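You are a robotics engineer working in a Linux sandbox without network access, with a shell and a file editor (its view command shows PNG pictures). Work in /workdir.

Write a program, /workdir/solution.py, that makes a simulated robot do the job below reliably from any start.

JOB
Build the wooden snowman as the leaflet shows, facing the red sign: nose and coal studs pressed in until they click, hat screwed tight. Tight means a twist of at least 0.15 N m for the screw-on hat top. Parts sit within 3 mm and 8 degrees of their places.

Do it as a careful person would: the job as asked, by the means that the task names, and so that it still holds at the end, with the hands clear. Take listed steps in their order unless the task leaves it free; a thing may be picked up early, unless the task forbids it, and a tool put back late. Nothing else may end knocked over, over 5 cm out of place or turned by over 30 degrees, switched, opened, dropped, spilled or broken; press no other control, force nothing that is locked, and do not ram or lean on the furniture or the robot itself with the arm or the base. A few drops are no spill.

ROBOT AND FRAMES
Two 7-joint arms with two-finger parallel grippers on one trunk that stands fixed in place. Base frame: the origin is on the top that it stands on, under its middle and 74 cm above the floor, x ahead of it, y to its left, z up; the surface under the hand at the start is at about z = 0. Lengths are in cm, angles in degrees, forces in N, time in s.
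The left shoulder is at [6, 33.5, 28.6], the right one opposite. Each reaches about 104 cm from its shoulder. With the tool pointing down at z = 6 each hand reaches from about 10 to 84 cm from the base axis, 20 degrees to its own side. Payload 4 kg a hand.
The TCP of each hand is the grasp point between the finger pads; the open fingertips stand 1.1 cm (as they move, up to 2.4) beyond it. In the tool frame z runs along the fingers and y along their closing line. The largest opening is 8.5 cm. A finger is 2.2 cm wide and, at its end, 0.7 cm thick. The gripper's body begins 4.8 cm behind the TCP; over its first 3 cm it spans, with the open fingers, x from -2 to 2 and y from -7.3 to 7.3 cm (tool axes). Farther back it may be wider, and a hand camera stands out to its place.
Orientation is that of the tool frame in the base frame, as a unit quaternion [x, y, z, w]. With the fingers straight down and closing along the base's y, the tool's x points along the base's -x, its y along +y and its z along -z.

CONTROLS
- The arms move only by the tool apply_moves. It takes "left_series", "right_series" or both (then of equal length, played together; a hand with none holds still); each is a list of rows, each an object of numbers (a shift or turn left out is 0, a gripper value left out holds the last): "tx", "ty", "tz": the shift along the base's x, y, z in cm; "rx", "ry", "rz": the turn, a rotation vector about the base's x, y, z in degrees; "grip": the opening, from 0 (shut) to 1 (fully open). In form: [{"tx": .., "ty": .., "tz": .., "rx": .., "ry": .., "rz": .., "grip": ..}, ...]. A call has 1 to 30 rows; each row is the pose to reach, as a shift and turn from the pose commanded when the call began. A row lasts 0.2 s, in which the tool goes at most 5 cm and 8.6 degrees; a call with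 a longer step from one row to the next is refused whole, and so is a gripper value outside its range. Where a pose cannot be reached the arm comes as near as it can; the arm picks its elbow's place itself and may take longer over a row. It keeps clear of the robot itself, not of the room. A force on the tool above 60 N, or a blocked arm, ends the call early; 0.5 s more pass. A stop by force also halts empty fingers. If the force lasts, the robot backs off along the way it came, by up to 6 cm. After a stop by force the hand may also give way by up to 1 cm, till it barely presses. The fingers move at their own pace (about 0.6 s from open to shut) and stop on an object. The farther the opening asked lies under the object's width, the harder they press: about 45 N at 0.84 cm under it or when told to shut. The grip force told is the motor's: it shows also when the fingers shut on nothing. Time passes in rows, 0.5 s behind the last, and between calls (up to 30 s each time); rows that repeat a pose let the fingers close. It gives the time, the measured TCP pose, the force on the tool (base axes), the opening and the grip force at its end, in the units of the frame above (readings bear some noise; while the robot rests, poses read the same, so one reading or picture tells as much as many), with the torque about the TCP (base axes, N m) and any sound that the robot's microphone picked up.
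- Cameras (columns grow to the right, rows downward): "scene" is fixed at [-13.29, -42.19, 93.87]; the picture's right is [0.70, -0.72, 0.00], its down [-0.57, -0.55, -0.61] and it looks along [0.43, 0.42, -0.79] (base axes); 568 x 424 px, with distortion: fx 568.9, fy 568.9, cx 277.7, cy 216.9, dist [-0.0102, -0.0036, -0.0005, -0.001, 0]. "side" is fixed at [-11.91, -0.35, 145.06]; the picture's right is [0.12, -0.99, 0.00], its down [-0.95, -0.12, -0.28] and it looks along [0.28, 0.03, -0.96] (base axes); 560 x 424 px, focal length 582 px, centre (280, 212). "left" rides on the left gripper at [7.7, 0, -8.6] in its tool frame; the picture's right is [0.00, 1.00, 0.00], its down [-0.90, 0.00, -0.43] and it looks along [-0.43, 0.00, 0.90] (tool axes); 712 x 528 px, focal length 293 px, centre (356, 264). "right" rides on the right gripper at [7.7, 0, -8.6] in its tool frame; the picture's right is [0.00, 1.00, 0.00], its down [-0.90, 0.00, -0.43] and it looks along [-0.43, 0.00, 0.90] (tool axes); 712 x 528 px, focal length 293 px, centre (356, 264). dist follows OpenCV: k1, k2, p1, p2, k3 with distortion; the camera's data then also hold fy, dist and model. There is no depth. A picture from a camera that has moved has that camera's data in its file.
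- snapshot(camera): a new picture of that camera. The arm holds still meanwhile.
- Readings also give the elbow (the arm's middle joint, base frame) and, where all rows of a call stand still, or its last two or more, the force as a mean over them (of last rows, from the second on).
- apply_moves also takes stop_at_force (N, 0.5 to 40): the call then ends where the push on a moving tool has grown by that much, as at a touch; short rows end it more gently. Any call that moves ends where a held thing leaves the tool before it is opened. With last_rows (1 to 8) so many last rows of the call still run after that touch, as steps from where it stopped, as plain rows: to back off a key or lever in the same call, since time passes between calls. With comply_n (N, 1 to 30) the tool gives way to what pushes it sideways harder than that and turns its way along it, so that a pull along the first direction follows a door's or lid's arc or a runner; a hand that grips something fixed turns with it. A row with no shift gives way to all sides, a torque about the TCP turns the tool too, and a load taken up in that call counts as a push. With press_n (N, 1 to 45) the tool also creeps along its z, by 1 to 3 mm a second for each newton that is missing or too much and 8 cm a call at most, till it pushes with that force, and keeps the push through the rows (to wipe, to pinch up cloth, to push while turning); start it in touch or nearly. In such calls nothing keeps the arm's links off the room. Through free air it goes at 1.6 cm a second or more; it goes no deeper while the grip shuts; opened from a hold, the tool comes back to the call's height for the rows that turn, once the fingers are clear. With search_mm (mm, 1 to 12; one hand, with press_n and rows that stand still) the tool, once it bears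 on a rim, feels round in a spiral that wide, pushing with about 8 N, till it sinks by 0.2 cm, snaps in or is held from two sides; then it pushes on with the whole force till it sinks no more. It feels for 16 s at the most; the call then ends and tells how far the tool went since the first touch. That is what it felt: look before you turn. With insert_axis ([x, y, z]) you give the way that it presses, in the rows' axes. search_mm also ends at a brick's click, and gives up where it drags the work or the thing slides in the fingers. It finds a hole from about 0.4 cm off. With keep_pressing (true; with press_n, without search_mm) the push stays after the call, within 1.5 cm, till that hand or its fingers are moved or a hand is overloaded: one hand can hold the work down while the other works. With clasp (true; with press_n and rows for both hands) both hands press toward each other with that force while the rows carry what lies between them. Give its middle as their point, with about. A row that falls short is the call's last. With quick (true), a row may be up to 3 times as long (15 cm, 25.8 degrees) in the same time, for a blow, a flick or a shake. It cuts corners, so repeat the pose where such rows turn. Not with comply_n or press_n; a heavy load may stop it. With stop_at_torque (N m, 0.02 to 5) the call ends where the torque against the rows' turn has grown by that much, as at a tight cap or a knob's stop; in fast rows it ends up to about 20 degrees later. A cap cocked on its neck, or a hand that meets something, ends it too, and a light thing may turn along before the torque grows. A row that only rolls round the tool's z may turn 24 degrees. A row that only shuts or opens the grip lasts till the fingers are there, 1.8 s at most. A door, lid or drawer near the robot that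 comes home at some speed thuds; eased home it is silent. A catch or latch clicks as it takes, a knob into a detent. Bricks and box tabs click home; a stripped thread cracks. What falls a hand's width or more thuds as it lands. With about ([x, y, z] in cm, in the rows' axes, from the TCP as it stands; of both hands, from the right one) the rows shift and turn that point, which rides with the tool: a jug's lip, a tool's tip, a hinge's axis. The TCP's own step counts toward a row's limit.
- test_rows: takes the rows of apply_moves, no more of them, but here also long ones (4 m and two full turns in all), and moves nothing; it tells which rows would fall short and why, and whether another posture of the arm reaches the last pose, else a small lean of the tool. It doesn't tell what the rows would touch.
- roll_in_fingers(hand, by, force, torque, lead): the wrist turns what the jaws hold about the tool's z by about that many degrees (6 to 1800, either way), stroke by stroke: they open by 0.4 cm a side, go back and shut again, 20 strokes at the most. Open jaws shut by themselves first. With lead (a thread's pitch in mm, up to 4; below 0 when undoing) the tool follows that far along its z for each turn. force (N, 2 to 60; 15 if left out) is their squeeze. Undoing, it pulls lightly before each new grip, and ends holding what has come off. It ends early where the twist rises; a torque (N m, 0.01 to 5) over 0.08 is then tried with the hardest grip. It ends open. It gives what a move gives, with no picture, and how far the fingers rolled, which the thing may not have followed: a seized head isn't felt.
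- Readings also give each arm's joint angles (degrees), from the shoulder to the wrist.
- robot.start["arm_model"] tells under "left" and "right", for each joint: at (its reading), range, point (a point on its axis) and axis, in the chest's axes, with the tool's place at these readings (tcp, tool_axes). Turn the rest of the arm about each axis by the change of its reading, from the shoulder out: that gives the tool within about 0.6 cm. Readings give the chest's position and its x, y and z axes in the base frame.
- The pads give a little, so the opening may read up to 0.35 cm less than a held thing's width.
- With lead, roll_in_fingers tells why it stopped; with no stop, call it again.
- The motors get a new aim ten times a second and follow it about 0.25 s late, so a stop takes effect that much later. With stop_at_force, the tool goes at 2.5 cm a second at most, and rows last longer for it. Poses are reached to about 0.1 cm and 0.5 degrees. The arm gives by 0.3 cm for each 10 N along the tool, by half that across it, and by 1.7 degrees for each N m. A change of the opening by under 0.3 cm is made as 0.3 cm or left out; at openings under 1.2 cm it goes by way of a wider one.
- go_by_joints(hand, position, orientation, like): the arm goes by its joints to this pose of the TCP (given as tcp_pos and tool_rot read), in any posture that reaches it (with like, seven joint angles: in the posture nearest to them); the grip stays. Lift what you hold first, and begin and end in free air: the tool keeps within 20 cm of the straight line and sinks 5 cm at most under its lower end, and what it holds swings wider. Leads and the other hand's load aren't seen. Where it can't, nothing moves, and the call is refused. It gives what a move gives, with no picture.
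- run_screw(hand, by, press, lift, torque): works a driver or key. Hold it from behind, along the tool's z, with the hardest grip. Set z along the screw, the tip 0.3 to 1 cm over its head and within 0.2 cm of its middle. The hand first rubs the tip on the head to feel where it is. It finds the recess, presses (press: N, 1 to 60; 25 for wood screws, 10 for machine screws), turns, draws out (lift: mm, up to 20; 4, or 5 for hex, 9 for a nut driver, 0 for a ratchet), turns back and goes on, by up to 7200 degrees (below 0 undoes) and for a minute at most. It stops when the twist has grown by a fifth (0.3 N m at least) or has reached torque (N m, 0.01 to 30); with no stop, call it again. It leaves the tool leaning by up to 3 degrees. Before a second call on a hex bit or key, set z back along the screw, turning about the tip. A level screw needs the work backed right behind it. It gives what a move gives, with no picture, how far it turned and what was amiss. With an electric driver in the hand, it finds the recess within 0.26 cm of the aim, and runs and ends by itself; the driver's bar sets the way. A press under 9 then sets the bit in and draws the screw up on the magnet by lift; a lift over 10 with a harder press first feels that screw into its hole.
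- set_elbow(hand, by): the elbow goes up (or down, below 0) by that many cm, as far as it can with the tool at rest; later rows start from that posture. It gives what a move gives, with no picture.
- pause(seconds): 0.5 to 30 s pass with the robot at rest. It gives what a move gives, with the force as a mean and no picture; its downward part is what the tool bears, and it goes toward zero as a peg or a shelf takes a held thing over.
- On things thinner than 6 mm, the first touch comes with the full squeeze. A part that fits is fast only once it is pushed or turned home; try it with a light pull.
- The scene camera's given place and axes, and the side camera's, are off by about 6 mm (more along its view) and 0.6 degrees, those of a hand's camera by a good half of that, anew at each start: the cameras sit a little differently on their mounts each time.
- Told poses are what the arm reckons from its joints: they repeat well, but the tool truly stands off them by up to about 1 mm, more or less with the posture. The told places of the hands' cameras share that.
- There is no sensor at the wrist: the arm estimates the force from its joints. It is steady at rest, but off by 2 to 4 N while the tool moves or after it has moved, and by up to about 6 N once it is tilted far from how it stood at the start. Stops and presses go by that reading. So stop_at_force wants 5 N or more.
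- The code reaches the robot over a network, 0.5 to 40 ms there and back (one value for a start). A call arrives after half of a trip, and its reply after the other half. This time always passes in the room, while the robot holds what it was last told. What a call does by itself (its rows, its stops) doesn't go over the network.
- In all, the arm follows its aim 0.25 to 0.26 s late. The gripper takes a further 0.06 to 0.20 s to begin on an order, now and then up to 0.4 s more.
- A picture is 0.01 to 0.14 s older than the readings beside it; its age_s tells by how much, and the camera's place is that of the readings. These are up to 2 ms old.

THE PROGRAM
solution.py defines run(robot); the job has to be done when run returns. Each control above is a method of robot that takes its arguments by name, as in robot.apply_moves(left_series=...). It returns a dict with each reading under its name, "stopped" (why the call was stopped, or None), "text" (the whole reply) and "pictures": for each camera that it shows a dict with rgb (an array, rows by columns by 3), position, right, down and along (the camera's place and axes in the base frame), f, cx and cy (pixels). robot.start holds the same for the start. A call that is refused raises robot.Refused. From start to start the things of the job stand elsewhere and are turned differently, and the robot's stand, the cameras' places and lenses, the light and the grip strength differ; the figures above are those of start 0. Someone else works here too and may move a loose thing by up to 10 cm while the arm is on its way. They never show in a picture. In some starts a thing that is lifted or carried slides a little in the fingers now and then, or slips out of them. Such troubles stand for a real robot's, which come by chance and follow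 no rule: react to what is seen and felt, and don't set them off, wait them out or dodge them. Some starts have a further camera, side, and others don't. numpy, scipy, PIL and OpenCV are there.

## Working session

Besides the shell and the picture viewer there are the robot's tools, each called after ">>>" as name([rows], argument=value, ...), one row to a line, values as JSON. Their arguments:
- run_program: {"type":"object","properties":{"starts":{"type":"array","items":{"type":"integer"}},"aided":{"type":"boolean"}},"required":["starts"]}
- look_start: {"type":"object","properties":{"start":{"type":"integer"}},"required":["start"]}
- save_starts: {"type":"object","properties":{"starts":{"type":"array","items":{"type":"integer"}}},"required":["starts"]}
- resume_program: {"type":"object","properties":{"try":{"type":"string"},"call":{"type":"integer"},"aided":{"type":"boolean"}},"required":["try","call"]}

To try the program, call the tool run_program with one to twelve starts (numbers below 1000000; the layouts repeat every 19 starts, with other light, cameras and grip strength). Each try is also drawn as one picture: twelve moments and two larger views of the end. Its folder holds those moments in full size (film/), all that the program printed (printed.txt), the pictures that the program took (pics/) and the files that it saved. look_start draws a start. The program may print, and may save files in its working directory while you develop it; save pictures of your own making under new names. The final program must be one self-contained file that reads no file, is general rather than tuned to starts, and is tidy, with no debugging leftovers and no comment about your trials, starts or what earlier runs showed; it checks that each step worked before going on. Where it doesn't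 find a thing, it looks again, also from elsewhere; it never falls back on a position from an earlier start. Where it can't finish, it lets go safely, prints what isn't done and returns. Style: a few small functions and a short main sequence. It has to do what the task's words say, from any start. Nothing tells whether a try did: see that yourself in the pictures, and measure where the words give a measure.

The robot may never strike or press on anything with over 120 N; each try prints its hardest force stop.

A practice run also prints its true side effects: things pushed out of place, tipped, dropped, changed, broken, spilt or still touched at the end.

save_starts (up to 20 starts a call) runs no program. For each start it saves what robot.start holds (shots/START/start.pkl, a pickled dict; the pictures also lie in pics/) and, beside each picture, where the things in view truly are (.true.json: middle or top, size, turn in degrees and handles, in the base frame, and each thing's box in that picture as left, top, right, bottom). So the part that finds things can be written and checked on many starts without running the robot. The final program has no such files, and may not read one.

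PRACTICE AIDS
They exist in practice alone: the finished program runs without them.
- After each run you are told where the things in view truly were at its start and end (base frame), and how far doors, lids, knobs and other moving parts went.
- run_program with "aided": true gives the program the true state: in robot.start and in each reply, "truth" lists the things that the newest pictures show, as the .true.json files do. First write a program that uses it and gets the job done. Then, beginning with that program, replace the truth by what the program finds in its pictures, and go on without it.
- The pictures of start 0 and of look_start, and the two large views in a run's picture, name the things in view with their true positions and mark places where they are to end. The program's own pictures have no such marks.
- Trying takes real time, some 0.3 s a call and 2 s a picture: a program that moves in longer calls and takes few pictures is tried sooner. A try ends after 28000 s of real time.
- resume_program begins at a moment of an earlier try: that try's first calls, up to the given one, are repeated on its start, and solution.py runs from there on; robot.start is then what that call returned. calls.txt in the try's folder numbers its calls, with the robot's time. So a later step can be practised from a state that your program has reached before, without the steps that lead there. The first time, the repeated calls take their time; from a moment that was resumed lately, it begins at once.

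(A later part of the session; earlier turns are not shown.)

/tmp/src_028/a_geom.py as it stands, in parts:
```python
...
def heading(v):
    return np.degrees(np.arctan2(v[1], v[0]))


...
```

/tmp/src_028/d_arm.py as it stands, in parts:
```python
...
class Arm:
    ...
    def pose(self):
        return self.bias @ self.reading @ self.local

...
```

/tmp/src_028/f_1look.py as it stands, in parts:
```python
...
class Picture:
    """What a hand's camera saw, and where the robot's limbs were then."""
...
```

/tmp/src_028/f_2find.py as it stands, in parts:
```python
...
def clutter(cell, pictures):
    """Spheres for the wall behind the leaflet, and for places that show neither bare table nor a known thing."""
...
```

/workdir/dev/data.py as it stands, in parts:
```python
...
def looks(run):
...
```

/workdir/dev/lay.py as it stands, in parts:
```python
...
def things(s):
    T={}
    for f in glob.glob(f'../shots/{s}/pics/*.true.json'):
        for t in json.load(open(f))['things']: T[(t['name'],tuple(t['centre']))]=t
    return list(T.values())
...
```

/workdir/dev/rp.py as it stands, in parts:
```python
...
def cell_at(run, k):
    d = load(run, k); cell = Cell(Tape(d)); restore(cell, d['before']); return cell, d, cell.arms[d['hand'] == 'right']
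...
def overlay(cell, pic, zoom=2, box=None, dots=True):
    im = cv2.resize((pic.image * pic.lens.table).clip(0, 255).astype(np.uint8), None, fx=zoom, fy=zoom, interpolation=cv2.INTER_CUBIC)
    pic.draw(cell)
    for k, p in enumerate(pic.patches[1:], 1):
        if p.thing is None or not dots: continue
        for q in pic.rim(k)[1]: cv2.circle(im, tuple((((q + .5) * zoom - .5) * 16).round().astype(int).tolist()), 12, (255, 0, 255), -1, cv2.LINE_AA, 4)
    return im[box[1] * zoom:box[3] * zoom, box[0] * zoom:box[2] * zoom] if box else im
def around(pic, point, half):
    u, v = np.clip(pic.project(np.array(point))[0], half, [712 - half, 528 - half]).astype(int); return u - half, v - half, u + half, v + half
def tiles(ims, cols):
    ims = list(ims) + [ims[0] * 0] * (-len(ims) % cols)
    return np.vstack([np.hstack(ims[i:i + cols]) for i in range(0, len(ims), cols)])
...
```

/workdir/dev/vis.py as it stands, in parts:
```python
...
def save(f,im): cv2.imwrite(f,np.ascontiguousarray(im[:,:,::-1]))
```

>>> run_program(starts=[400,402,404,407,409,412,413,414,415,416,417,418], aided=true)

```text
start 400: the program ran to its end; ended at 1808 s after 867 calls; force stops 0; side effects: none; picture: runs/029_start400/film.png
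truly, at the start (base frame, cm): snowman stand middle [30.7, 9.4, 9.3], turned -60.0 degrees; big snowball middle [21.2, 26.9, 2.7], turned -88.0 degrees; middle snowball middle [29.1, 36.6, 2.3], turned -120.0 degrees; snowman head middle [27.9, 26.4, 1.9], turned -85.0 degrees; knitted scarf ring middle [41.3, 35.8, 0.5], turned -108.0 degrees; top hat brim middle [9.2, 18.8, 0.6], turned -133.0 degrees; twig arm middle [35.7, -8.2, 3.5], turned 1.0 degrees; twig arm middle [35.7, -13.2, 3.5], turned 1.0 degrees; little fir tree middle [8.8, 5.3, 3.6], turned -118.0 degrees; toy broom middle [35.9, -24.2, 4.8], turned -89.0 degrees; screw-on hat top middle [21.0, -12.6, 1.2], turned 34.0 degrees; carrot nose middle [6.5, -6.6, 0.6], turned 14.0 degrees; coal stud middle [38.8, 24.5, 0.7], turned -150.0 degrees; coal stud middle [14.8, -2.8, 0.7], turned 140.0 degrees; wood paint pot middle [58.5, 48.6, 3.1], turned -65.0 degrees; wood paint pot middle [61.0, 54.8, 3.1], turned -90.0 degrees
truly, at the end (base frame, cm): snowman stand middle [32.5, 14.3, 9.3], turned -71.0 degrees; big snowball middle [32.6, 14.4, 4.5], turned -72.0 degrees; middle snowball middle [32.6, 14.4, 9.4], turned -71.0 degrees; snowman head middle [32.5, 14.4, 14.4], turned -72.0 degrees; knitted scarf ring middle [32.5, 14.3, 12.1], turned -162.0 degrees; top hat brim middle [32.5, 14.4, 16.8], turned 171.0 degrees; twig arm middle [33.6, 11.1, 11.7], turned -9.0 degrees; twig arm middle [31.4, 17.7, 11.8], turned -16.0 degrees; little fir tree middle [31.5, 19.4, 4.2], turned -47.0 degrees; toy broom middle [32.6, 9.1, 4.9], turned -79.0 degrees; screw-on hat top middle [32.5, 14.3, 18.6], turned -78.0 degrees; carrot nose middle [29.8, 13.5, 14.4], turned 108.0 degrees; coal stud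 middle [30.2, 13.6, 9.4], turned -71.0 degrees; coal stud middle [29.8, 13.5, 4.5], turned -72.0 degrees; carousel pillar middle [37.5, -76.0, 7.1], turned -90.0 degrees
nose: the nose could not be gripped as it lay
the snowman is built

start 402: the program ran to its end; ended at 1830 s after 925 calls; force stops 0; side effects: none; picture: runs/029_start402/film.png
truly, at the start (base frame, cm): snowman stand middle [19.6, 0.6, 9.3], turned -72.0 degrees; big snowball middle [16.4, 17.8, 2.7], turned -34.0 degrees; middle snowball middle [23.7, 28.6, 2.3], turned -128.0 degrees; snowman head middle [30.3, 14.6, 1.9], turned -105.0 degrees; knitted scarf ring middle [31.6, 27.3, 0.5], turned 85.0 degrees; top hat brim middle [16.3, -18.1, 0.6], turned -72.0 degrees; twig arm middle [43.2, -1.3, 3.5], turned -9.0 degrees; twig arm middle [42.5, -6.2, 3.5], turned -9.0 degrees; little fir tree middle [37.9, -25.0, 3.6], turned -4.0 degrees; toy broom middle [40.8, -17.1, 4.8], turned -99.0 degrees; screw-on hat top middle [23.1, -19.0, 1.2], turned -68.0 degrees; carrot nose middle [40.9, 18.9, 0.6], turned 127.0 degrees; coal stud middle [19.7, -12.1, 0.7], turned -115.0 degrees; coal stud middle [29.0, -23.6, 0.7], turned 76.0 degrees; snowman leaflet middle [59.4, 10.5, 13.3], turned -85.0 degrees; peg board middle [39.3, -8.8, 0.9], turned -99.0 degrees
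truly, at the end (base frame, cm): snowman stand middle [32.1, 14.3, 9.3], turned -69.0 degrees; big snowball middle [32.1, 14.3, 4.5], turned -69.0 degrees; middle snowball middle [32.2, 14.3, 9.4], turned -70.0 degrees; snowman head middle [32.2, 14.3, 14.4], turned -69.0 degrees; knitted scarf ring middle [32.2, 14.2, 12.1], turned -119.0 degrees; top hat brim middle [32.1, 14.3, 16.8], turned -44.0 degrees; twig arm middle [33.3, 11.1, 11.7], turned 76.0 degrees; twig arm middle [30.9, 17.6, 11.7], turned -108.0 degrees; little fir tree middle [30.8, 19.2, 4.2], turned -28.0 degrees; toy broom middle [32.5, 9.0, 4.9], turned -2.0 degrees; screw-on hat top middle [32.1, 14.3, 18.6], turned -39.0 degrees; carrot nose middle [29.5, 13.2, 14.4], turned -69.0 degrees; coal stud middle [29.5, 13.3, 4.5], turned -69.0 degrees; coal stud middle [29.9, 13.5, 9.4], turned 110.0 degrees
stud2: the fingers missed the stud
the snowman is built

start 404: the program ran to its end; ended at 1982 s after 997 calls; force stops 0; side effects: none; picture: runs/029_start404/film.png
truly, at the start (base frame, cm): snowman stand middle [21.4, -6.1, 9.3], turned 4.0 degrees; big snowball middle [17.0, 7.6, 2.7], turned -72.0 degrees; middle snowball middle [31.9, 20.1, 2.3], turned -88.0 degrees; snowman head middle [21.8, 16.6, 1.9], turned -67.0 degrees; knitted scarf ring middle [12.0, 23.5, 0.5], turned -151.0 degrees; top hat brim middle [21.5, -36.2, 0.6], turned 115.0 degrees; twig arm middle [38.2, -18.8, 3.5], turned -5.0 degrees; twig arm middle [37.7, -23.7, 3.5], turned -5.0 degrees; little fir tree middle [33.3, 9.9, 3.6], turned 34.0 degrees; toy broom middle [36.7, -34.7, 4.8], turned -95.0 degrees; screw-on hat top middle [55.0, -28.8, 1.2], turned 162.0 degrees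; carrot nose middle [23.0, -25.3, 0.6], turned -1.0 degrees; coal stud middle [32.6, -44.4, 0.7], turned -55.0 degrees; coal stud middle [22.3, -18.5, 0.7], turned -132.0 degrees; snowman leaflet middle [55.5, 2.0, 13.3], turned -85.0 degrees; carousel pillar middle [37.5, -91.0, 7.1], turned -90.0 degrees
truly, at the end (base frame, cm): snowman stand middle [31.9, 6.7, 9.3], turned -69.0 degrees; big snowball middle [31.9, 6.7, 4.5], turned -69.0 degrees; middle snowball middle [31.9, 6.7, 9.4], turned -69.0 degrees; snowman head middle [31.9, 6.7, 14.4], turned -70.0 degrees; knitted scarf ring middle [31.9, 6.7, 12.1], turned -41.0 degrees; top hat brim middle [31.8, 6.7, 16.8], turned 59.0 degrees; twig arm middle [33.2, 3.5, 11.7], turned -7.0 degrees; twig arm middle [30.6, 9.9, 11.7], turned -69.0 degrees; little fir tree middle [30.6, 11.7, 4.2], turned -2.0 degrees; toy broom middle [32.2, 1.4, 4.9], turned -75.0 degrees; screw-on hat top middle [31.9, 6.7, 18.6], turned 71.0 degrees; carrot nose middle [29.2, 5.7, 14.4], turned -70.0 degrees; coal stud middle [29.3, 5.7, 4.5], turned -69.0 degrees; coal stud middle [29.6, 5.9, 9.4], turned -69.0 degrees
stand: not where it should be: tree
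the snowman is built

start 407: the program ran to its end; ended at 2083 s after 999 calls; force stops 0; side effects: none; picture: runs/029_start407/film.png
truly, at the start (base frame, cm): snowman stand middle [13.6, 10.9, 9.3], turned 84.0 degrees; big snowball middle [19.7, 25.6, 2.7], turned -45.0 degrees; middle snowball middle [21.7, 34.7, 2.3], turned -80.0 degrees; snowman head middle [29.7, 26.5, 1.9], turned -45.0 degrees; knitted scarf ring middle [28.2, 5.7, 0.5], turned 17.0 degrees; top hat brim middle [21.3, -2.6, 0.6], turned 24.0 degrees; twig arm middle [35.3, -3.5, 3.5], turned 8.0 degrees; twig arm middle [36.0, -8.5, 3.5], turned 8.0 degrees; little fir tree middle [40.3, 4.4, 3.6], turned 155.0 degrees; toy broom middle [37.5, -19.4, 4.8], turned -82.0 degrees; screw-on hat top middle [7.5, -13.7, 1.2], turned 120.0 degrees; carrot nose middle [39.5, 11.4, 0.6], turned 70.0 degrees; coal stud middle [13.4, -4.8, 0.7], turned -81.0 degrees; coal stud middle [31.5, 11.2, 0.7], turned -36.0 degrees; snowman leaflet middle [55.0, 14.4, 13.3], turned -87.0 degrees; peg board middle [33.6, -11.8, 0.9], turned -82.0 degrees
truly, at the end (base frame, cm): snowman stand middle [32.7, 20.9, 9.3], turned -70.0 degrees; big snowball middle [32.7, 20.9, 4.5], turned -69.0 degrees; middle snowball middle [32.7, 20.9, 9.4], turned -69.0 degrees; snowman head middle [32.7, 20.9, 14.4], turned -70.0 degrees; knitted scarf ring middle [32.7, 20.9, 12.1], turned 140.0 degrees; top hat brim middle [32.7, 20.9, 16.8], turned -54.0 degrees; twig arm middle [33.9, 17.7, 11.8], turned 89.0 degrees; twig arm middle [31.5, 24.2, 11.7], turned -8.0 degrees; little fir tree middle [31.5, 25.9, 4.2], turned 150.0 degrees; toy broom middle [32.9, 15.7, 4.9], turned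 65.0 degrees; screw-on hat top middle [32.7, 20.9, 18.6], turned 93.0 degrees; carrot nose middle [30.0, 19.9, 14.4], turned -70.0 degrees; coal stud middle [30.0, 19.9, 4.5], turned -69.0 degrees; coal stud middle [30.4, 20.1, 9.4], turned -69.0 degrees; carousel pillar middle [37.5, -76.0, 7.1], turned -90.0 degrees
stand: the part slipped out of the fingers
big: the left arm was stopped: stopped in row 5 (left hand): the held thing left the tool; the commanded pose is now the measured one
big: the part slipped out of the fingers
scarf: the fingers missed the scarf
stud2: the stud could not be gripped as it lay
the snowman is built

start 409: the program ran to its end; ended at 1626 s after 793 calls; force stops 0; side effects: none; picture: runs/029_start409/film.png
truly, at the start (base frame, cm): snowman stand middle [26.9, 13.1, 9.3], turned -4.0 degrees; big snowball middle [21.5, 27.3, 2.7], turned -83.0 degrees; middle snowball middle [29.7, 33.8, 2.3], turned -95.0 degrees; snowman head middle [32.3, 25.4, 1.9], turned -62.0 degrees; knitted scarf ring middle [12.5, 26.1, 0.5], turned -7.0 degrees; top hat brim middle [10.1, -1.6, 0.6], turned -41.0 degrees; twig arm middle [35.4, -6.3, 3.5], turned -4.0 degrees; twig arm middle [35.1, -11.3, 3.5], turned -4.0 degrees; little fir tree middle [17.9, -19.5, 3.6], turned 63.0 degrees; toy broom middle [34.3, -22.3, 4.8], turned -94.0 degrees; screw-on hat top middle [8.0, 8.8, 1.2], turned -165.0 degrees; carrot nose middle [46.7, -17.1, 0.6], turned -128.0 degrees; coal stud middle [37.0, 6.7, 0.7], turned -63.0 degrees; coal stud middle [17.2, 15.6, 0.7], turned 95.0 degrees; snowman leaflet middle [52.9, 18.8, 13.3], turned -96.0 degrees; peg board middle [32.1, -14.1, 0.9], turned -94.0 degrees
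truly, at the end (base frame, cm): snowman stand middle [28.9, 14.0, 9.3], turned -70.0 degrees; big snowball middle [29.0, 14.1, 4.5], turned -70.0 degrees; middle snowball middle [29.0, 14.1, 9.4], turned -71.0 degrees; snowman head middle [29.0, 14.1, 14.4], turned -70.0 degrees; knitted scarf ring middle [29.0, 14.1, 12.1], turned -32.0 degrees; top hat brim middle [29.0, 14.1, 16.8], turned -82.0 degrees; twig arm middle [30.1, 10.8, 11.7], turned -160.0 degrees; twig arm middle [27.8, 17.3, 11.7], turned 20.0 degrees; little fir tree middle [27.8, 19.1, 4.2], turned 157.0 degrees; toy broom middle [29.1, 8.8, 4.9], turned 173.0 degrees; screw-on hat top middle [28.9, 14.0, 18.6], turned 115.0 degrees; carrot nose middle [26.3, 13.1, 14.4], turned -70.0 degrees; coal stud middle [26.3, 13.1, 4.5], turned -70.0 degrees; coal stud middle [26.7, 13.2, 9.4], turned -71.0 degrees; carousel pillar middle [37.5, -76.0, 7.1], turned -90.0 degrees
the snowman is built

start 412: the program ran to its end; ended at 1849 s after 860 calls; force stops 0; side effects: none; picture: runs/029_start412/film.png
truly, at the start (base frame, cm): snowman stand middle [23.3, 14.0, 9.3], turned -89.0 degrees; big snowball middle [37.6, 17.7, 2.7], turned -91.0 degrees; middle snowball middle [20.7, 35.3, 2.3], turned -114.0 degrees; snowman head middle [39.2, 26.5, 1.9], turned -80.0 degrees; knitted scarf ring middle [11.7, 43.7, 0.5], turned 91.0 degrees; top hat brim middle [24.9, -2.3, 0.6], turned 18.0 degrees; twig arm middle [41.0, 1.1, 3.5], turned -4.0 degrees; twig arm middle [40.7, -3.9, 3.5], turned -4.0 degrees; little fir tree middle [22.3, -13.5, 3.6], turned 8.0 degrees; toy broom middle [39.9, -14.9, 4.8], turned -94.0 degrees; screw-on hat top middle [41.2,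 7.9, 1.2], turned -15.0 degrees; carrot nose middle [28.4, -10.2, 0.6], turned 50.0 degrees; coal stud middle [45.2, 17.6, 0.7], turned 154.0 degrees; coal stud middle [18.5, -3.5, 0.7], turned 28.0 degrees; peg board middle [37.7, -6.7, 0.9], turned -94.0 degrees; wood paint pot middle [63.5, 53.6, 3.1], turned -65.0 degrees
truly, at the end (base frame, cm): snowman stand middle [32.4, 16.1, 9.3], turned -67.0 degrees; big snowball middle [32.5, 16.1, 4.5], turned -67.0 degrees; middle snowball middle [32.5, 16.1, 9.4], turned -68.0 degrees; snowman head middle [32.4, 16.1, 14.4], turned -66.0 degrees; knitted scarf ring middle [32.4, 16.1, 12.1], turned 53.0 degrees; top hat brim middle [32.4, 16.1, 16.8], turned -4.0 degrees; twig arm middle [33.7, 12.9, 11.7], turned -157.0 degrees; twig arm middle [44.0, -0.6, 1.7], turned 135.0 degrees; little fir tree middle [30.9, 21.0, 4.2], turned 173.0 degrees; toy broom middle [32.9, 10.9, 4.9], turned 19.0 degrees; screw-on hat top middle [32.4, 16.1, 18.6], turned -82.0 degrees; carrot nose middle [29.8, 14.9, 14.4], turned -66.0 degrees; coal stud middle [30.2, 15.2, 9.4], turned -68.0 degrees; coal stud middle [29.8, 15.0, 4.5], turned -67.0 degrees
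twig2: the part slipped out of the fingers
twig2: the twig is not in sight
twig2: the twig is not in sight
twig2: the twig is not in sight
twig2: the twig is not in sight
twig2: the twig is not in sight
twig2: there is no way to get at the twig
twig2: there is no way to get at the twig
not done: twig2

start 413: the program ran to its end; ended at 2187 s after 1083 calls; force stops 0; side effects: none; picture: runs/029_start413/film.png
truly, at the start (base frame, cm): snowman stand middle [26.3, -1.4, 9.3], turned -88.0 degrees; big snowball middle [22.7, 12.4, 2.7], turned -61.0 degrees; middle snowball middle [28.6, 28.9, 2.3], turned -132.0 degrees; snowman head middle [34.4, 14.3, 1.9], turned -81.0 degrees; knitted scarf ring middle [13.6, 17.1, 0.5], turned 60.0 degrees; top hat brim middle [0.1, -20.7, 0.6], turned -86.0 degrees; twig arm middle [35.2, -16.2, 3.5], turned 6.0 degrees; twig arm middle [35.7, -21.2, 3.5], turned 6.0 degrees; little fir tree middle [46.3, -34.5, 3.6], turned 61.0 degrees; toy broom middle [36.9, -32.1, 4.8], turned -84.0 degrees; screw-on hat top middle [37.6, -3.0, 1.2], turned -11.0 degrees; carrot nose middle [11.1, -6.8, 0.6], turned 144.0 degrees; coal stud middle [10.9, -19.4, 0.7], turned 117.0 degrees; coal stud middle [21.5, -11.4, 0.7], turned -28.0 degrees; snowman leaflet middle [54.6, 9.9, 13.3], turned -97.0 degrees; peg board middle [33.2, -24.4, 0.9], turned -84.0 degrees
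truly, at the end (base frame, cm): snowman stand middle [33.4, 14.4, 9.3], turned -75.0 degrees; big snowball middle [33.4, 14.4, 4.5], turned -73.0 degrees; middle snowball middle [33.4, 14.5, 9.4], turned -73.0 degrees; snowman head middle [33.5, 14.5, 14.4], turned -76.0 degrees; knitted scarf ring middle [33.3, 14.4, 12.1], turned 146.0 degrees; top hat brim middle [33.4, 14.4, 16.8], turned -33.0 degrees; twig arm middle [44.8, 17.2, 0.6], turned -8.0 degrees; twig arm middle [34.4, 11.1, 11.7], turned -35.0 degrees; little fir tree middle [32.6, 19.5, 4.2], turned 155.0 degrees; toy broom middle [33.2, 9.2, 4.9], turned -85.0 degrees; screw-on hat top middle [33.4, 14.4, 18.6], turned -19.0 degrees; carrot nose middle [30.6, 13.7, 14.4], turned -76.0 degrees; coal stud middle [31.1, 13.7, 9.4], turned -73.0 degrees; coal stud middle [30.7, 13.6, 4.5], turned -73.0 degrees
tree: the tree did not go in
tree: not where it should be: tree
tree: the part slipped out of the fingers
twig2: the part slipped out of the fingers
twig2: the twig is not in sight
twig2: the twig is not in sight
twig2: there is no way to get at the twig
twig2: there is no way to get at the twig
twig2: there is no way to get at the twig
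twig2: there is no way to get at the twig
not done: twig2

start 414: the program ran to its end; ended at 1327 s after 627 calls; force stops 0; side effects: none; picture: runs/029_start414/film.png
truly, at the start (base frame, cm): snowman stand middle [34.2, -4.1, 9.3], turned -89.0 degrees; big snowball middle [19.3, 4.3, 2.7], turned -70.0 degrees; middle snowball middle [21.1, 20.2, 2.3], turned -72.0 degrees; snowman head middle [32.4, 14.8, 1.9], turned -92.0 degrees; knitted scarf ring middle [44.1, 20.3, 0.5], turned -32.0 degrees; top hat brim middle [18.0, -39.9, 0.6], turned -174.0 degrees; twig arm middle [42.2, -23.6, 3.5], turned 1.0 degrees; twig arm middle [42.3, -28.6, 3.5], turned 1.0 degrees; little fir tree middle [46.1, -9.6, 3.6], turned 23.0 degrees; toy broom middle [42.6, -39.6, 4.8], turned -89.0 degrees; screw-on hat top middle [28.5, -20.8, 1.2], turned 166.0 degrees; carrot nose middle [49.5, -33.8, 0.6], turned -130.0 degrees; coal stud middle [37.3, -13.9, 0.7], turned 90.0 degrees; coal stud middle [23.1, -14.2, 0.7], turned -170.0 degrees; snowman leaflet middle [60.4, -2.9, 13.3], turned -91.0 degrees; peg board middle [39.6, -31.6, 0.9], turned -89.0 degrees
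truly, at the end (base frame, cm): snowman stand middle [32.1, 13.1, 9.3], turned -69.0 degrees; big snowball middle [32.1, 13.1, 4.5], turned -71.0 degrees; middle snowball middle [32.1, 13.0, 9.4], turned -68.0 degrees; snowman head middle [32.1, 13.1, 14.4], turned -70.0 degrees; knitted scarf ring middle [32.0, 13.1, 12.1], turned -86.0 degrees; top hat brim middle [32.0, 13.0, 16.8], turned 174.0 degrees; twig arm middle [42.2, -23.6, 3.5], turned 1.0 degrees; twig arm middle [42.3, -28.6, 3.5], turned 1.0 degrees; little fir tree middle [46.1, -9.6, 3.6], turned 23.0 degrees; toy broom middle [42.6, -39.6, 4.8], turned -89.0 degrees; screw-on hat top middle [32.1, 13.1, 18.6], turned -179.0 degrees; carrot nose middle [49.5, -33.8, 0.6], turned -130.0 degrees; coal stud middle [29.8, 12.1, 9.4], turned -68.0 degrees; coal stud middle [29.4, 12.1, 4.5], turned -71.0 degrees
stand: the stand is not in sight
nose: there is no way to get at the nose
nose: there is no way to get at the nose
nose: there is no way to get at the nose
nose: there is no way to get at the nose
nose: there is no way to get at the nose
not done: nose, broom, tree, twig1, twig2

start 415: the program ran to its end; ended at 1744 s after 900 calls; force stops 0; side effects: none; picture: runs/029_start415/film.png
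truly, at the start (base frame, cm): snowman stand middle [34.7, 8.3, 9.3], turned -180.0 degrees; big snowball middle [27.5, 21.2, 2.7], turned -97.0 degrees; middle snowball middle [31.4, 29.6, 2.3], turned -81.0 degrees; snowman head middle [39.6, 22.7, 1.9], turned -68.0 degrees; knitted scarf ring middle [19.8, 31.5, 0.5], turned -68.0 degrees; top hat brim middle [17.0, 13.1, 0.6], turned 32.0 degrees; twig arm middle [39.0, -9.4, 3.5], turned -2.0 degrees; twig arm middle [38.8, -14.4, 3.5], turned -2.0 degrees; little fir tree middle [53.1, -24.2, 3.6], turned -119.0 degrees; toy broom middle [38.4, -25.4, 4.8], turned -92.0 degrees; screw-on hat top middle [12.6, -4.5, 1.2], turned 12.0 degrees; carrot nose middle [18.9, -17.0, 0.6], turned -146.0 degrees; coal stud middle [22.9, -12.4, 0.7], turned -85.0 degrees; coal stud middle [26.0, -10.8, 0.7], turned 23.0 degrees; snowman leaflet middle [56.4, 5.2, 13.3], turned -81.0 degrees; peg board middle [35.9, -17.3, 0.9], turned -92.0 degrees
truly, at the end (base frame, cm): snowman stand middle [32.1, 7.8, 9.3], turned -70.0 degrees; big snowball middle [32.1, 7.9, 4.5], turned -71.0 degrees; middle snowball middle [32.1, 7.9, 9.4], turned -70.0 degrees; snowman head middle [32.1, 7.9, 14.4], turned -72.0 degrees; knitted scarf ring middle [32.0, 7.9, 12.1], turned 27.0 degrees; top hat brim middle [32.1, 7.9, 16.8], turned 51.0 degrees; twig arm middle [33.2, 4.6, 11.7], turned -149.0 degrees; twig arm middle [30.8, 11.1, 11.8], turned -140.0 degrees; little fir tree middle [30.9, 12.8, 4.2], turned -136.0 degrees; toy broom middle [32.3, 2.6, 4.9], turned -65.0 degrees; screw-on hat top middle [32.1, 7.8, 18.6], turned -111.0 degrees; carrot nose middle [29.3, 7.0, 14.4], turned -72.0 degrees; coal stud middle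 [29.8, 7.0, 9.4], turned -70.0 degrees; coal stud middle [29.4, 7.0, 4.5], turned -71.0 degrees
stud1: the stud did not go in
the snowman is built

start 416: the program ran to its end; ended at 2071 s after 1006 calls; force stops 0; side effects: none; picture: runs/029_start416/film.png
truly, at the start (base frame, cm): snowman stand middle [17.6, 12.3, 9.3], turned 81.0 degrees; big snowball middle [23.0, 25.7, 2.7], turned -74.0 degrees; middle snowball middle [17.3, 37.4, 2.3], turned -143.0 degrees; snowman head middle [41.3, 20.7, 1.9], turned -64.0 degrees; knitted scarf ring middle [30.5, 26.9, 0.5], turned 150.0 degrees; top hat brim middle [6.9, -12.7, 0.6], turned 78.0 degrees; twig arm middle [38.8, -7.3, 3.5], turned 2.0 degrees; twig arm middle [38.9, -12.3, 3.5], turned 2.0 degrees; little fir tree middle [32.0, 13.5, 3.6], turned -85.0 degrees; toy broom middle [39.3, -23.3, 4.8], turned -88.0 degrees; screw-on hat top middle [11.5, -5.3, 1.2], turned -65.0 degrees; carrot nose middle [33.7, 4.2, 0.6], turned -47.0 degrees; coal stud middle [39.7, 14.3, 0.7], turned 123.0 degrees; coal stud middle [17.1, -2.9, 0.7], turned -52.0 degrees; peg board middle [36.2, -15.4, 0.9], turned -88.0 degrees; snowman leaflet middle [56.9, 13.4, 13.3], turned -90.0 degrees
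truly, at the end (base frame, cm): snowman stand middle [32.4, 8.1, 9.3], turned -67.0 degrees; big snowball middle [32.4, 8.1, 4.5], turned -68.0 degrees; middle snowball middle [32.4, 8.1, 9.4], turned -70.0 degrees; snowman head middle [32.4, 8.2, 14.4], turned -68.0 degrees; knitted scarf ring middle [32.4, 8.1, 12.1], turned -85.0 degrees; top hat brim middle [32.3, 8.1, 16.8], turned 79.0 degrees; twig arm middle [33.6, 4.9, 11.7], turned -32.0 degrees; twig arm middle [31.2, 11.4, 11.7], turned -31.0 degrees; little fir tree middle [30.9, 13.1, 4.2], turned 13.0 degrees; toy broom middle [32.8, 2.9, 4.9], turned -2.0 degrees; screw-on hat top middle [32.4, 8.1, 18.6], turned -101.0 degrees; carrot nose middle [29.7, 7.1, 14.4], turned -68.0 degrees; coal stud middle [30.1, 7.3, 9.4], turned -70.0 degrees; coal stud middle [29.7, 7.1, 4.5], turned -68.0 degrees; carousel pillar middle [37.5, -76.0, 7.1], turned -90.0 degrees
stud2: the stud could not be gripped as it lay
broom: not where it should be: broom
broom: not where it should be: broom
broom: the broom has shifted in the fingers
broom: the broom has shifted in the fingers
broom: not where it should be: broom
the snowman is built

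start 417: the program ran to its end; ended at 1759 s after 886 calls; force stops 0; side effects: none; picture: runs/029_start417/film.png
truly, at the start (base frame, cm): snowman stand middle [24.8, 15.2, 9.3], turned -7.0 degrees; big snowball middle [25.8, 30.4, 2.7], turned -41.0 degrees; middle snowball middle [34.6, 45.2, 2.3], turned -139.0 degrees; snowman head middle [37.7, 24.4, 1.9], turned -88.0 degrees; knitted scarf ring middle [40.9, 34.3, 0.5], turned 34.0 degrees; top hat brim middle [23.2, -5.2, 0.6], turned -97.0 degrees; twig arm middle [37.6, -4.5, 3.5], turned -1.0 degrees; twig arm middle [37.5, -9.5, 3.5], turned -1.0 degrees; little fir tree middle [24.9, -18.4, 3.6], turned 52.0 degrees; toy broom middle [37.4, -20.5, 4.8], turned -91.0 degrees; screw-on hat top middle [46.6, -10.8, 1.2], turned -78.0 degrees; carrot nose middle [11.8, -0.2, 0.6], turned -37.0 degrees; coal stud middle [27.4, 3.3, 0.7], turned 78.0 degrees; coal stud middle [43.4, 12.7, 0.7], turned 47.0 degrees; peg board middle [34.7, -12.5, 0.9], turned -91.0 degrees; snowman leaflet middle [57.6, 14.5, 13.3], turned -94.0 degrees
truly, at the end (base frame, cm): snowman stand middle [32.1, 13.2, 9.3], turned -69.0 degrees; big snowball middle [32.1, 13.2, 4.5], turned -67.0 degrees; middle snowball middle [32.1, 13.2, 9.4], turned -69.0 degrees; snowman head middle [32.1, 13.2, 14.4], turned -70.0 degrees; knitted scarf ring middle [32.0, 13.2, 12.1], turned -96.0 degrees; top hat brim middle [32.1, 13.2, 16.8], turned -62.0 degrees; twig arm middle [33.3, 10.0, 11.7], turned -3.0 degrees; twig arm middle [30.8, 16.4, 11.7], turned 9.0 degrees; little fir tree middle [30.9, 18.1, 4.2], turned 76.0 degrees; toy broom middle [32.4, 7.9, 4.9], turned -138.0 degrees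; screw-on hat top middle [32.1, 13.2, 18.6], turned -97.0 degrees; carrot nose middle [29.4, 12.2, 14.4], turned -70.0 degrees; coal stud middle [29.5, 12.1, 4.5], turned -67.0 degrees; coal stud middle [29.8, 12.4, 9.4], turned -69.0 degrees
big: the big has shifted in the fingers
middle: not where it should be: middle
stud2: the stud has shifted in the fingers
the snowman is built

start 418: the program ran to its end; ended at 1952 s after 954 calls; force stops 0; side effects: none; picture: runs/029_start418/film.png
truly, at the start (base frame, cm): snowman stand middle [15.4, -8.4, 9.3], turned 102.0 degrees; big snowball middle [26.8, 9.9, 2.7], turned -97.0 degrees; middle snowball middle [27.1, 29.1, 2.3], turned -137.0 degrees; snowman head middle [39.7, 25.8, 1.9], turned -46.0 degrees; knitted scarf ring middle [30.4, 44.7, 0.5], turned -5.0 degrees; top hat brim middle [17.3, 7.6, 0.6], turned -154.0 degrees; twig arm middle [40.3, -9.9, 3.5], turned 2.0 degrees; twig arm middle [40.5, -14.9, 3.5], turned 2.0 degrees; little fir tree middle [30.2, -2.5, 3.6], turned 39.0 degrees; toy broom middle [41.0, -25.9, 4.8], turned -88.0 degrees; screw-on hat top middle [34.0, 12.4, 1.2], turned -43.0 degrees; carrot nose middle [39.4, 17.3, 0.6], turned 86.0 degrees; coal stud middle [36.6, -3.9, 0.7], turned 93.0 degrees; coal stud middle [45.8, -32.2, 0.7], turned -94.0 degrees; snowman leaflet middle [57.5, 5.5, 13.3], turned -92.0 degrees; peg board middle [37.9, -18.0, 0.9], turned -88.0 degrees
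truly, at the end (base frame, cm): snowman stand middle [30.2, 14.1, 9.3], turned -69.0 degrees; big snowball middle [30.3, 14.1, 4.5], turned -69.0 degrees; middle snowball middle [30.3, 14.1, 9.4], turned -68.0 degrees; snowman head middle [30.3, 14.1, 14.4], turned -70.0 degrees; knitted scarf ring middle [30.3, 14.1, 12.1], turned -135.0 degrees; top hat brim middle [30.2, 14.1, 16.8], turned -118.0 degrees; twig arm middle [31.6, 10.9, 11.7], turned -30.0 degrees; twig arm middle [28.9, 17.3, 11.7], turned -67.0 degrees; little fir tree middle [29.0, 19.0, 4.2], turned 179.0 degrees; toy broom middle [30.4, 8.9, 4.9], turned 91.0 degrees; screw-on hat top middle [30.2, 14.1, 18.6], turned -121.0 degrees; carrot nose middle [27.6, 13.1, 14.4], turned -70.0 degrees; coal stud middle [27.7, 13.1, 4.5], turned -69.0 degrees; coal stud middle [28.0, 13.2, 9.4], turned -68.0 degrees
nose: the nose could not be gripped as it lay
the snowman is built
```

```bash
cd /workdir; f(){ grep -v 'go_by\|see leaflet' runs/029_start$1/log.txt | sed -E 's/\[[-0-9 ]{20,}\]//' | grep -v 'plan .*None'; }; f 412 | grep -A70 'slipped' | grep -v 'way to look\|look [0-9]* [a-z]*$' | cut -c1-140 | head -48; echo ....; f 412 | tail -22 | cut -c1-140
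```

```text
!! insert the part slipped out of the fingers
[752] 1510s apply l [41.74 -0.31 15.24] F [ 1.1 -1.4  0.9] w 1.01     
>> search twig2
   locate twig2 -0.2 0.8 -0.0
!! search the twig is not in sight
>> search twig2
>> survey
   locate twig2 -1.3 2.3 -1.6
!! search the twig is not in sight
>> search twig2
     err stand[-0.45 -0.04  0.  ]4 broom[ 0.39  0.06 -0.14]0
   locate twig2 -0.7 1.0 0.1
!! search the twig is not in sight
>> search twig2
>> survey
   locate twig2 -1.0 1.7 -1.6
!! search the twig is not in sight
>> search twig2
>> survey
   locate twig2 -1.5 1.3 -2.5
!! search the twig is not in sight
>> search twig2
     err stand[-0.53 -0.08  0.  ]5 big[-0.01  0.   -0.  ]4 middle[-0.03  0.01  0.05]4 tree[-0.29 -0.13  0.1 ]1 broom[ 0.47  0.07 -0.14]0 twi
....
   plan twig2 [11.98 -6.27  0.35] [31.93 17.08 10.16] ('left', 0.76, 'h', 5.2, 'tilt 50', 'cam', 'high') 1.3s
   plan twig2 [ 20.11 -10.72   0.35] [31.93 17.08 10.16] ('left', 0.8, 'h', 5.2, 'tilt 35', 'cam', 'low') 1.0s
   plan twig2 [ 37.61 -24.86   0.7 ] [31.93 17.08 10.16] ('right', 0.68, 'h', 5.2, 'tilt 50', 'cam', 'low') 0.5s
   plan twig2 [ 29.02 -31.43   0.7 ] [31.93 17.08 10.16] ('right', 0.86, 'h', 5.2, 'tilt 50', 'cam', 'high') 0.3s
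   plan twig2 [ 47.94 -34.56   0.7 ] [31.93 17.08 10.16] ('left', 0.53, 'h', 5.2, 'tilt 35', 'cam', 'low') 1.3s
   plan twig2 [16.98  0.91  1.2 ] [31.93 17.08 10.16] ('right', 0.61, 'h', 5.2, 'tilt 65', 'cam', 'high') 0.7s
   plan twig2 [ 23.99 -10.6    1.2 ] [31.93 17.08 10.16] ('left', 0.55, 'h', 5.2, 'tilt 35', 'cam', 'high') 1.7s
   plan twig2 [ 27.04 -19.18   1.2 ] [31.93 17.08 10.16] ('left', 0.5, 'h', 5.2, 'tilt 50', 'cam', 'high') 1.6s
   plan twig2 [ 17.18 -10.95   0.81] [31.93 17.08 10.16] ('right', 0.83, 'h', 5.2, 'tilt 50', 'cam', 'high') 1.1s
   plan twig2 [ 25.37 -11.19   0.81] [31.93 17.08 10.16] ('left', 0.48, 'h', 5.2, 'tilt 65', 'cam', 'low') 1.8s
   plan twig2 [16.58 -7.6   0.81] [31.93 17.08 10.16] ('left', 0.74, 'h', 5.2, 'tilt 65', 'cam', 'high') 1.0s
   plan twig2 [26.87  1.84  0.81] [31.93 17.08 10.16] ('left', 0.5, 'h', 5.2, 'tilt 65', 'cam', 'high') 1.8s
   plan twig2 [14.43 -7.96  0.81] [31.93 17.08 10.16] ('right', 0.49, 'h', 5.2, 'tilt 50', 'cam', 'high') 1.9s
   plan twig2 [26.27 -3.96  0.81] [31.93 17.08 10.16] ('left', 0.95, 'h', 5.2, 'tilt 65', 'cam', 'high') 0.4s
   plan twig2 [ 38.87 -25.15   1.16] [31.93 17.08 10.16] ('right', 0.73, 'h', 5.2, 'tilt 50', 'cam', 'low') 0.8s
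   plan twig2 [ 44.41 -38.     1.16] [31.93 17.08 10.16] ('left', 0.71, 'h', 5.2, 'tilt 35', 'cam', 'low') 0.9s
   plan twig2 [10.8   5.88  1.66] [31.93 17.08 10.16] ('left', 0.86, 'h', 5.2, 'tilt 50', 'cam', 'low') 1.9s
   plan twig2 [ 23.25 -12.95   1.66] [31.93 17.08 10.16] ('left', 0.67, 'h', 5.2, 'tilt 65', 'cam', 'high') 0.8s
>> nudge twig2
!! nudge there is no way to get at the twig
>> clear_away
cpu 320.90247082 real 3482.5622742176056
```

```bash
cd /workdir; export OMP_NUM_THREADS=1; for s in 412 413 414; do echo $s $(grep -o 'look [0-9]* [a-z]*\|!!.\{25\}\|locate.*' runs/029_start$s/log.txt | tail -n 34 | sed 's/look //; s/ight//; s/eft//' | tr '\n' ';' | cut -c1-600); done; cat > dev/t32.py <<'E'
from rp import *
# t32.py run out x,y,z half zoom cols looks... : crops round a point
run,out,p,half,zoom,cols=sys.argv[1:7]; at=np.array(eval(p),float); ims=[]
for k in map(int,sys.argv[7:]):
    cell,d,arm=cell_at(run,k); pic=Picture(cell,arm,cell.eyes.lenses[arm])
    im=overlay(cell,pic,int(zoom),around(pic,at,int(half))).copy(); cv2.putText(im,str(k),(4,18),0,.6,(255,255,0),2); ims.append(im)
vis.save(out,tiles(ims,int(cols)))
E
```

```text
412 !! search the twig is not i;132 l;133 l;134 l;135 r;136 r;137 r;locate twig2 -1.3 2.3 -1.6;!! search the twig is not i;138 r;139 r;locate twig2 -0.7 1.0 0.1;!! search the twig is not i;140 r;141 r;142 r;143 l;144 l;145 l;locate twig2 -1.0 1.7 -1.6;!! search the twig is not i;146 l;147 l;148 l;149 r;150 r;151 r;locate twig2 -1.5 1.3 -2.5;!! search the twig is not i;152 r;153 r;locate twig2 -1.5 1.0 -0.0;!! nudge there is no way to;!! nudge there is no way to;
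413 147 l;148 r;149 l;150 r;151 r;152 r;153 l;154 r;155 l;156 r;157 l;158 r;159 r;160 l;!! insert the part slipped ;161 l;162 r;locate twig2 1.3 1.4 -0.0;!! search the twig is not i;163 r;164 r;165 r;166 l;167 l;168 l;locate twig2 0.7 2.2 -1.8;!! search the twig is not i;169 l;170 l;locate twig2 -0.7 1.9 -1.8;!! nudge there is no way to;!! nudge there is no way to;!! nudge there is no way to;!! nudge there is no way to;
414 70 r;71 l;72 r;73 l;74 r;75 l;76 r;77 l;78 l;79 r;80 l;81 r;82 l;83 r;84 l;85 r;86 r;87 r;88 r;89 r;90 l;91 r;92 l;93 r;94 l;95 r;96 r;97 r;98 r;!! nudge there is no way to;!! nudge there is no way to;!! nudge there is no way to;!! nudge there is no way to;!! nudge there is no way to;
```

```bash
cd /workdir/dev; export OMP_NUM_THREADS=1; python t32.py 029:412 /tmp/a1.png 44,-0.6,1.7 90 2 4 130 131 138 152;  python t32.py 029:413 /tmp/a2.png 44.8,17.2,.6 90 2 4 161 162 169 170; python t32.py 029:414 /tmp/a3.png 49.5,-33.8,.6 90 2 4 4 5 10 11; python -c "
from PIL import Image; import numpy as np
Image.fromarray(np.vstack([np.array(Image.open(f'/tmp/a{i}.png')) for i in (1,2,3)])).save('/tmp/a.png')"
```

```text
(no output)
```

View /tmp/a.png

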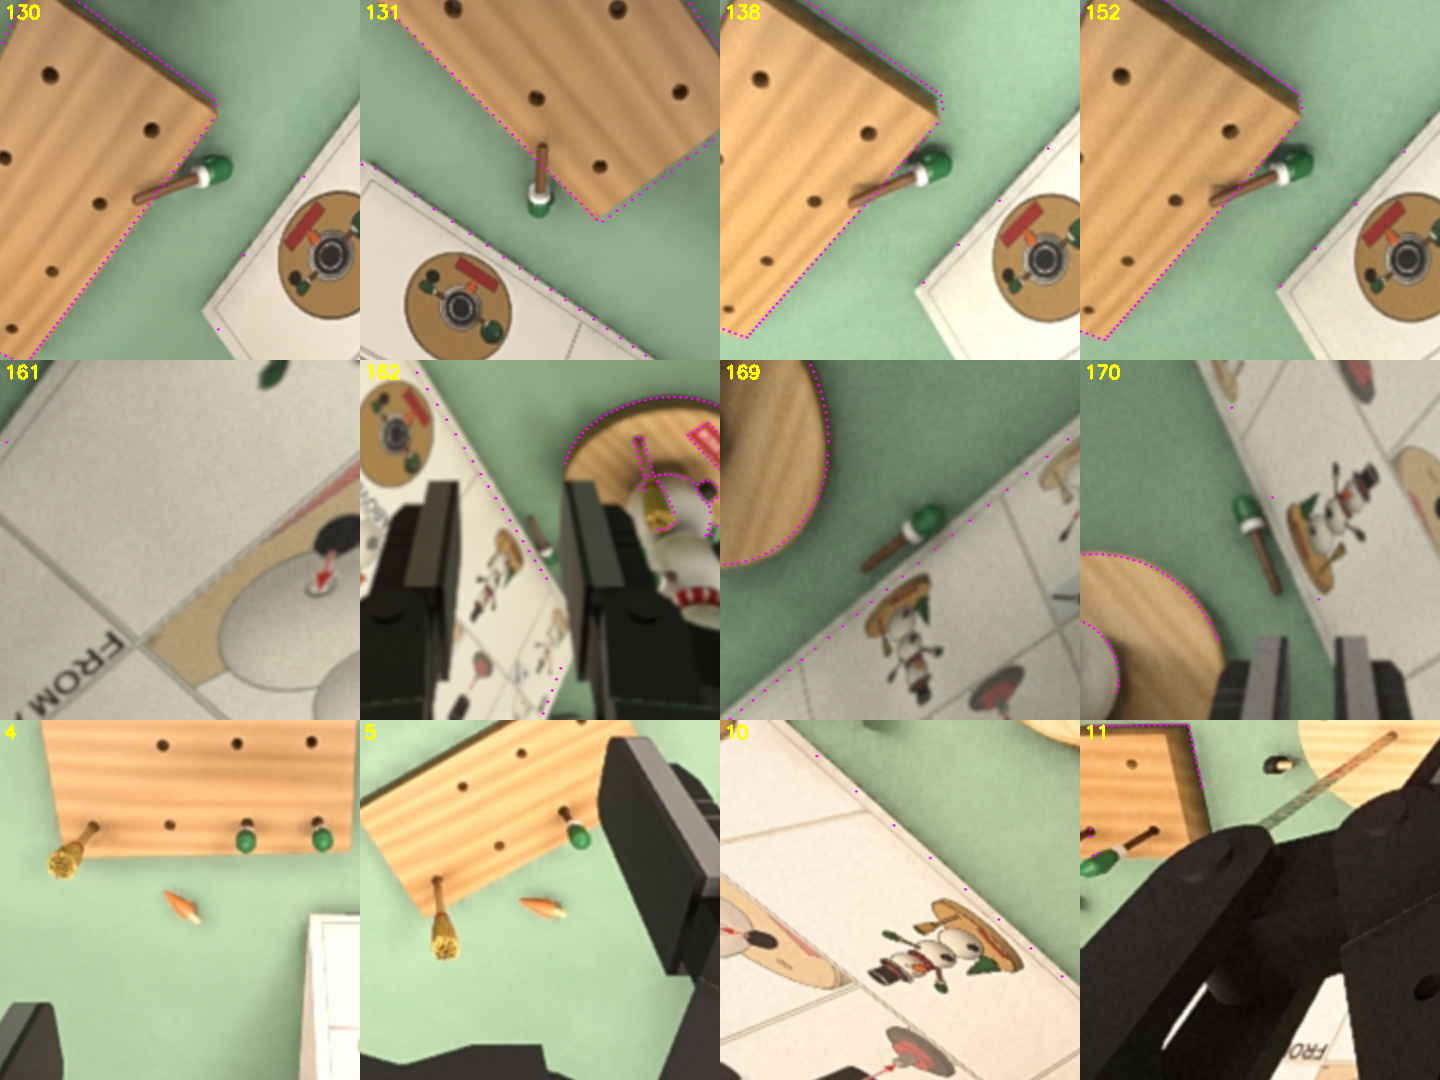

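```bash
cd /workdir/dev; export OMP_NUM_THREADS=1; grep 'locate \(nose\|stand\)' ../runs/029_start414/log.txt; python - <<'E'
from rp import *
for run,k in (('029:414',98),('029:413',170),('029:412',153)):
    cell,d,arm=cell_at(run,k)
    print(run,{n:t.pose[:3,3].round(1).tolist() for n,t in cell.things.items() if t.base is None}, list(cell.ghosts))
    print('  clutter',cell.clutter[:,:2].astype(int).tolist(), heading(cell.things['leaflet'].pose[:,0]))
E
```

```text
   locate stand 0.1
   locate nose 3.2 3.0 0.7
   locate stand 7.1
029:414 {'board': [39.6, -31.5, 0.0], 'leaflet': [51.2, -2.7, 0.0], 'tree': [46.1, -9.5, 0.0], 'broom': [42.5, -39.4, 0.4], 'twig1': [42.2, -23.4, 0.4], 'twig2': [42.3, -28.4, 0.4], 'nose': [61.2, 32.0, 0.6], 'stand': [32.0, 13.0, 0.0]} []
  clutter [[14, -72], [14, -68], [14, 60], [14, 64], [14, 68], [14, 72], [16, -72], [16, -68], [16, 60], [16, 64], [16, 68], [16, 72], [20, -72], [20, -68], [20, 60], [20, 64], [20, 68], [20, 72], [24, -72], [24, -68], [24, 60], [24, 64], [24, 68], [24, 72], [28, -72], [28, -68], [28, 60], [28, 64], [28, 68], [28, 72], [32, -72], [32, -68], [32, 60], [32, 64], [32, 68], [32, 72], [36, -72], [36, -68], [36, 60], [36, 64], [36, 68], [36, 72], [40, -72], [40, -68], [44, -72], [52, 60], [52, 64], [54, 68], [58, -68], [56, 60], [56, 64], [56, 68], [56, 72], [62, -70], [60, -68], [60, 60], [60, 64], [60, 68], [60, 72], [64, -72], [64, -68], [64, 34], [66, 36], [66, 40], [64, 46], [66, 48], [64, 60], [64, 64], [64, 68], [68, -72], [68, -68], [68, 36], [68, 40], [68, 50], [68, 60], [68, 64], [1069, -3]] -91.13300713099406
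029:413 {'stand': [33.3, 14.5, 0.0], 'board': [33.2, -24.3, -0.0], 'leaflet': [45.7, 10.8, 0.0]} []
  clutter [[14, -72], [14, -68], [14, -64], [16, -72], [16, -68], [16, -64], [20, -72], [20, -68], [20, -64], [24, -72], [24, -68], [24, -64], [28, -72], [28, -68], [28, -64], [30, 64], [32, -72], [32, -68], [32, -64], [32, 64], [36, -72], [36, -68], [36, -64], [36, 64], [36, 68], [40, -72], [40, -68], [40, -64], [40, 64], [44, -72], [44, -68], [44, -64], [44, 64], [46, 68], [48, -72], [48, -68], [48, -64], [48, 64], [48, 68], [50, 72], [52, -72], [52, -68], [52, -64], [54, -10], [52, 64], [52, 68], [52, 72], [56, -72], [56, -68], [56, -10], [58, 38], [58, 52], [56, 64], [56, 68], [56, 72], [60, -10], [60, -8], [60, 40], [62, 44], [60, 54], [62, 56], [60, 64], [60, 68], [60, 72], [64, 46], [64, 48], [64, 64], [64, 68], [64, 72], [70, -58], [70, -56], [70, -52], [70, -48], [70, -44], [70, -40], [70, -12], [70, -8], [70, 36], [70, 40], [70, 44], [68, 48], [70, 52], [70, 56], [70, 60], [68, 64], [68, 68], [68, 72], [1063, 8]] -96.63000881440878
029:412 {'stand': [31.9, 16.0, 0.0], 'board': [37.6, -6.6, -0.0], 'leaflet': [50.0, 12.8, 0.0]} []
  clutter [[14, -72], [14, -68], [14, -64], [14, -60], [14, -56], [14, -52], [14, -48], [16, -72], [16, -68], [16, -64], [16, -60], [16, -56], [16, -52], [16, -48], [20, -72], [20, -68], [20, -64], [20, -60], [20, -56], [20, -52], [20, -48], [24, -70], [24, -68], [24, -64], [24, -60], [24, -56], [24, -52], [24, -48], [28, -70], [28, -68], [28, -64], [28, -60], [28, -56], [28, -52], [28, -48], [32, -70], [32, -68], [32, -64], [32, -60], [32, -56], [32, -52], [32, -48], [36, -70], [36, -68], [36, -64], [36, -60], [36, -56], [36, -52], [36, -48], [40, -70], [40, -68], [40, -64], [40, -60], [40, -56], [40, -52], [40, -48], [46, -72], [44, -68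], [44, -64], [44, -60], [44, -56], [44, -52], [44, -48], [48, -72], [48, -68], [48, -64], [48, -60], [48, -56], [48, -52], [48, -48], [52, -72], [52, -68], [52, -64], [52, -60], [52, -56], [52, -52], [52, -48], [56, -72], [56, -68], [56, -64], [56, -60], [56, -56], [56, -52], [56, -48], [60, -72], [60, -68], [60, -64], [60, -60], [60, -56], [60, -52], [60, -48], [60, -6], [64, -72], [64, -68], [64, -64], [64, -60], [64, -56], [64, -52], [64, -48], [64, -6], [64, -4], [64, 54], [66, 56], [66, 60], [64, 66], [64, 68], [68, -72], [68, -68], [68, -64], [68, -60], [68, -56], [68, -52], [68, -48], [68, -4], [68, 56], [68, 60], [70, 64], [68, 70], [68, 72], [1067, 13]] -87.50997763963453
```

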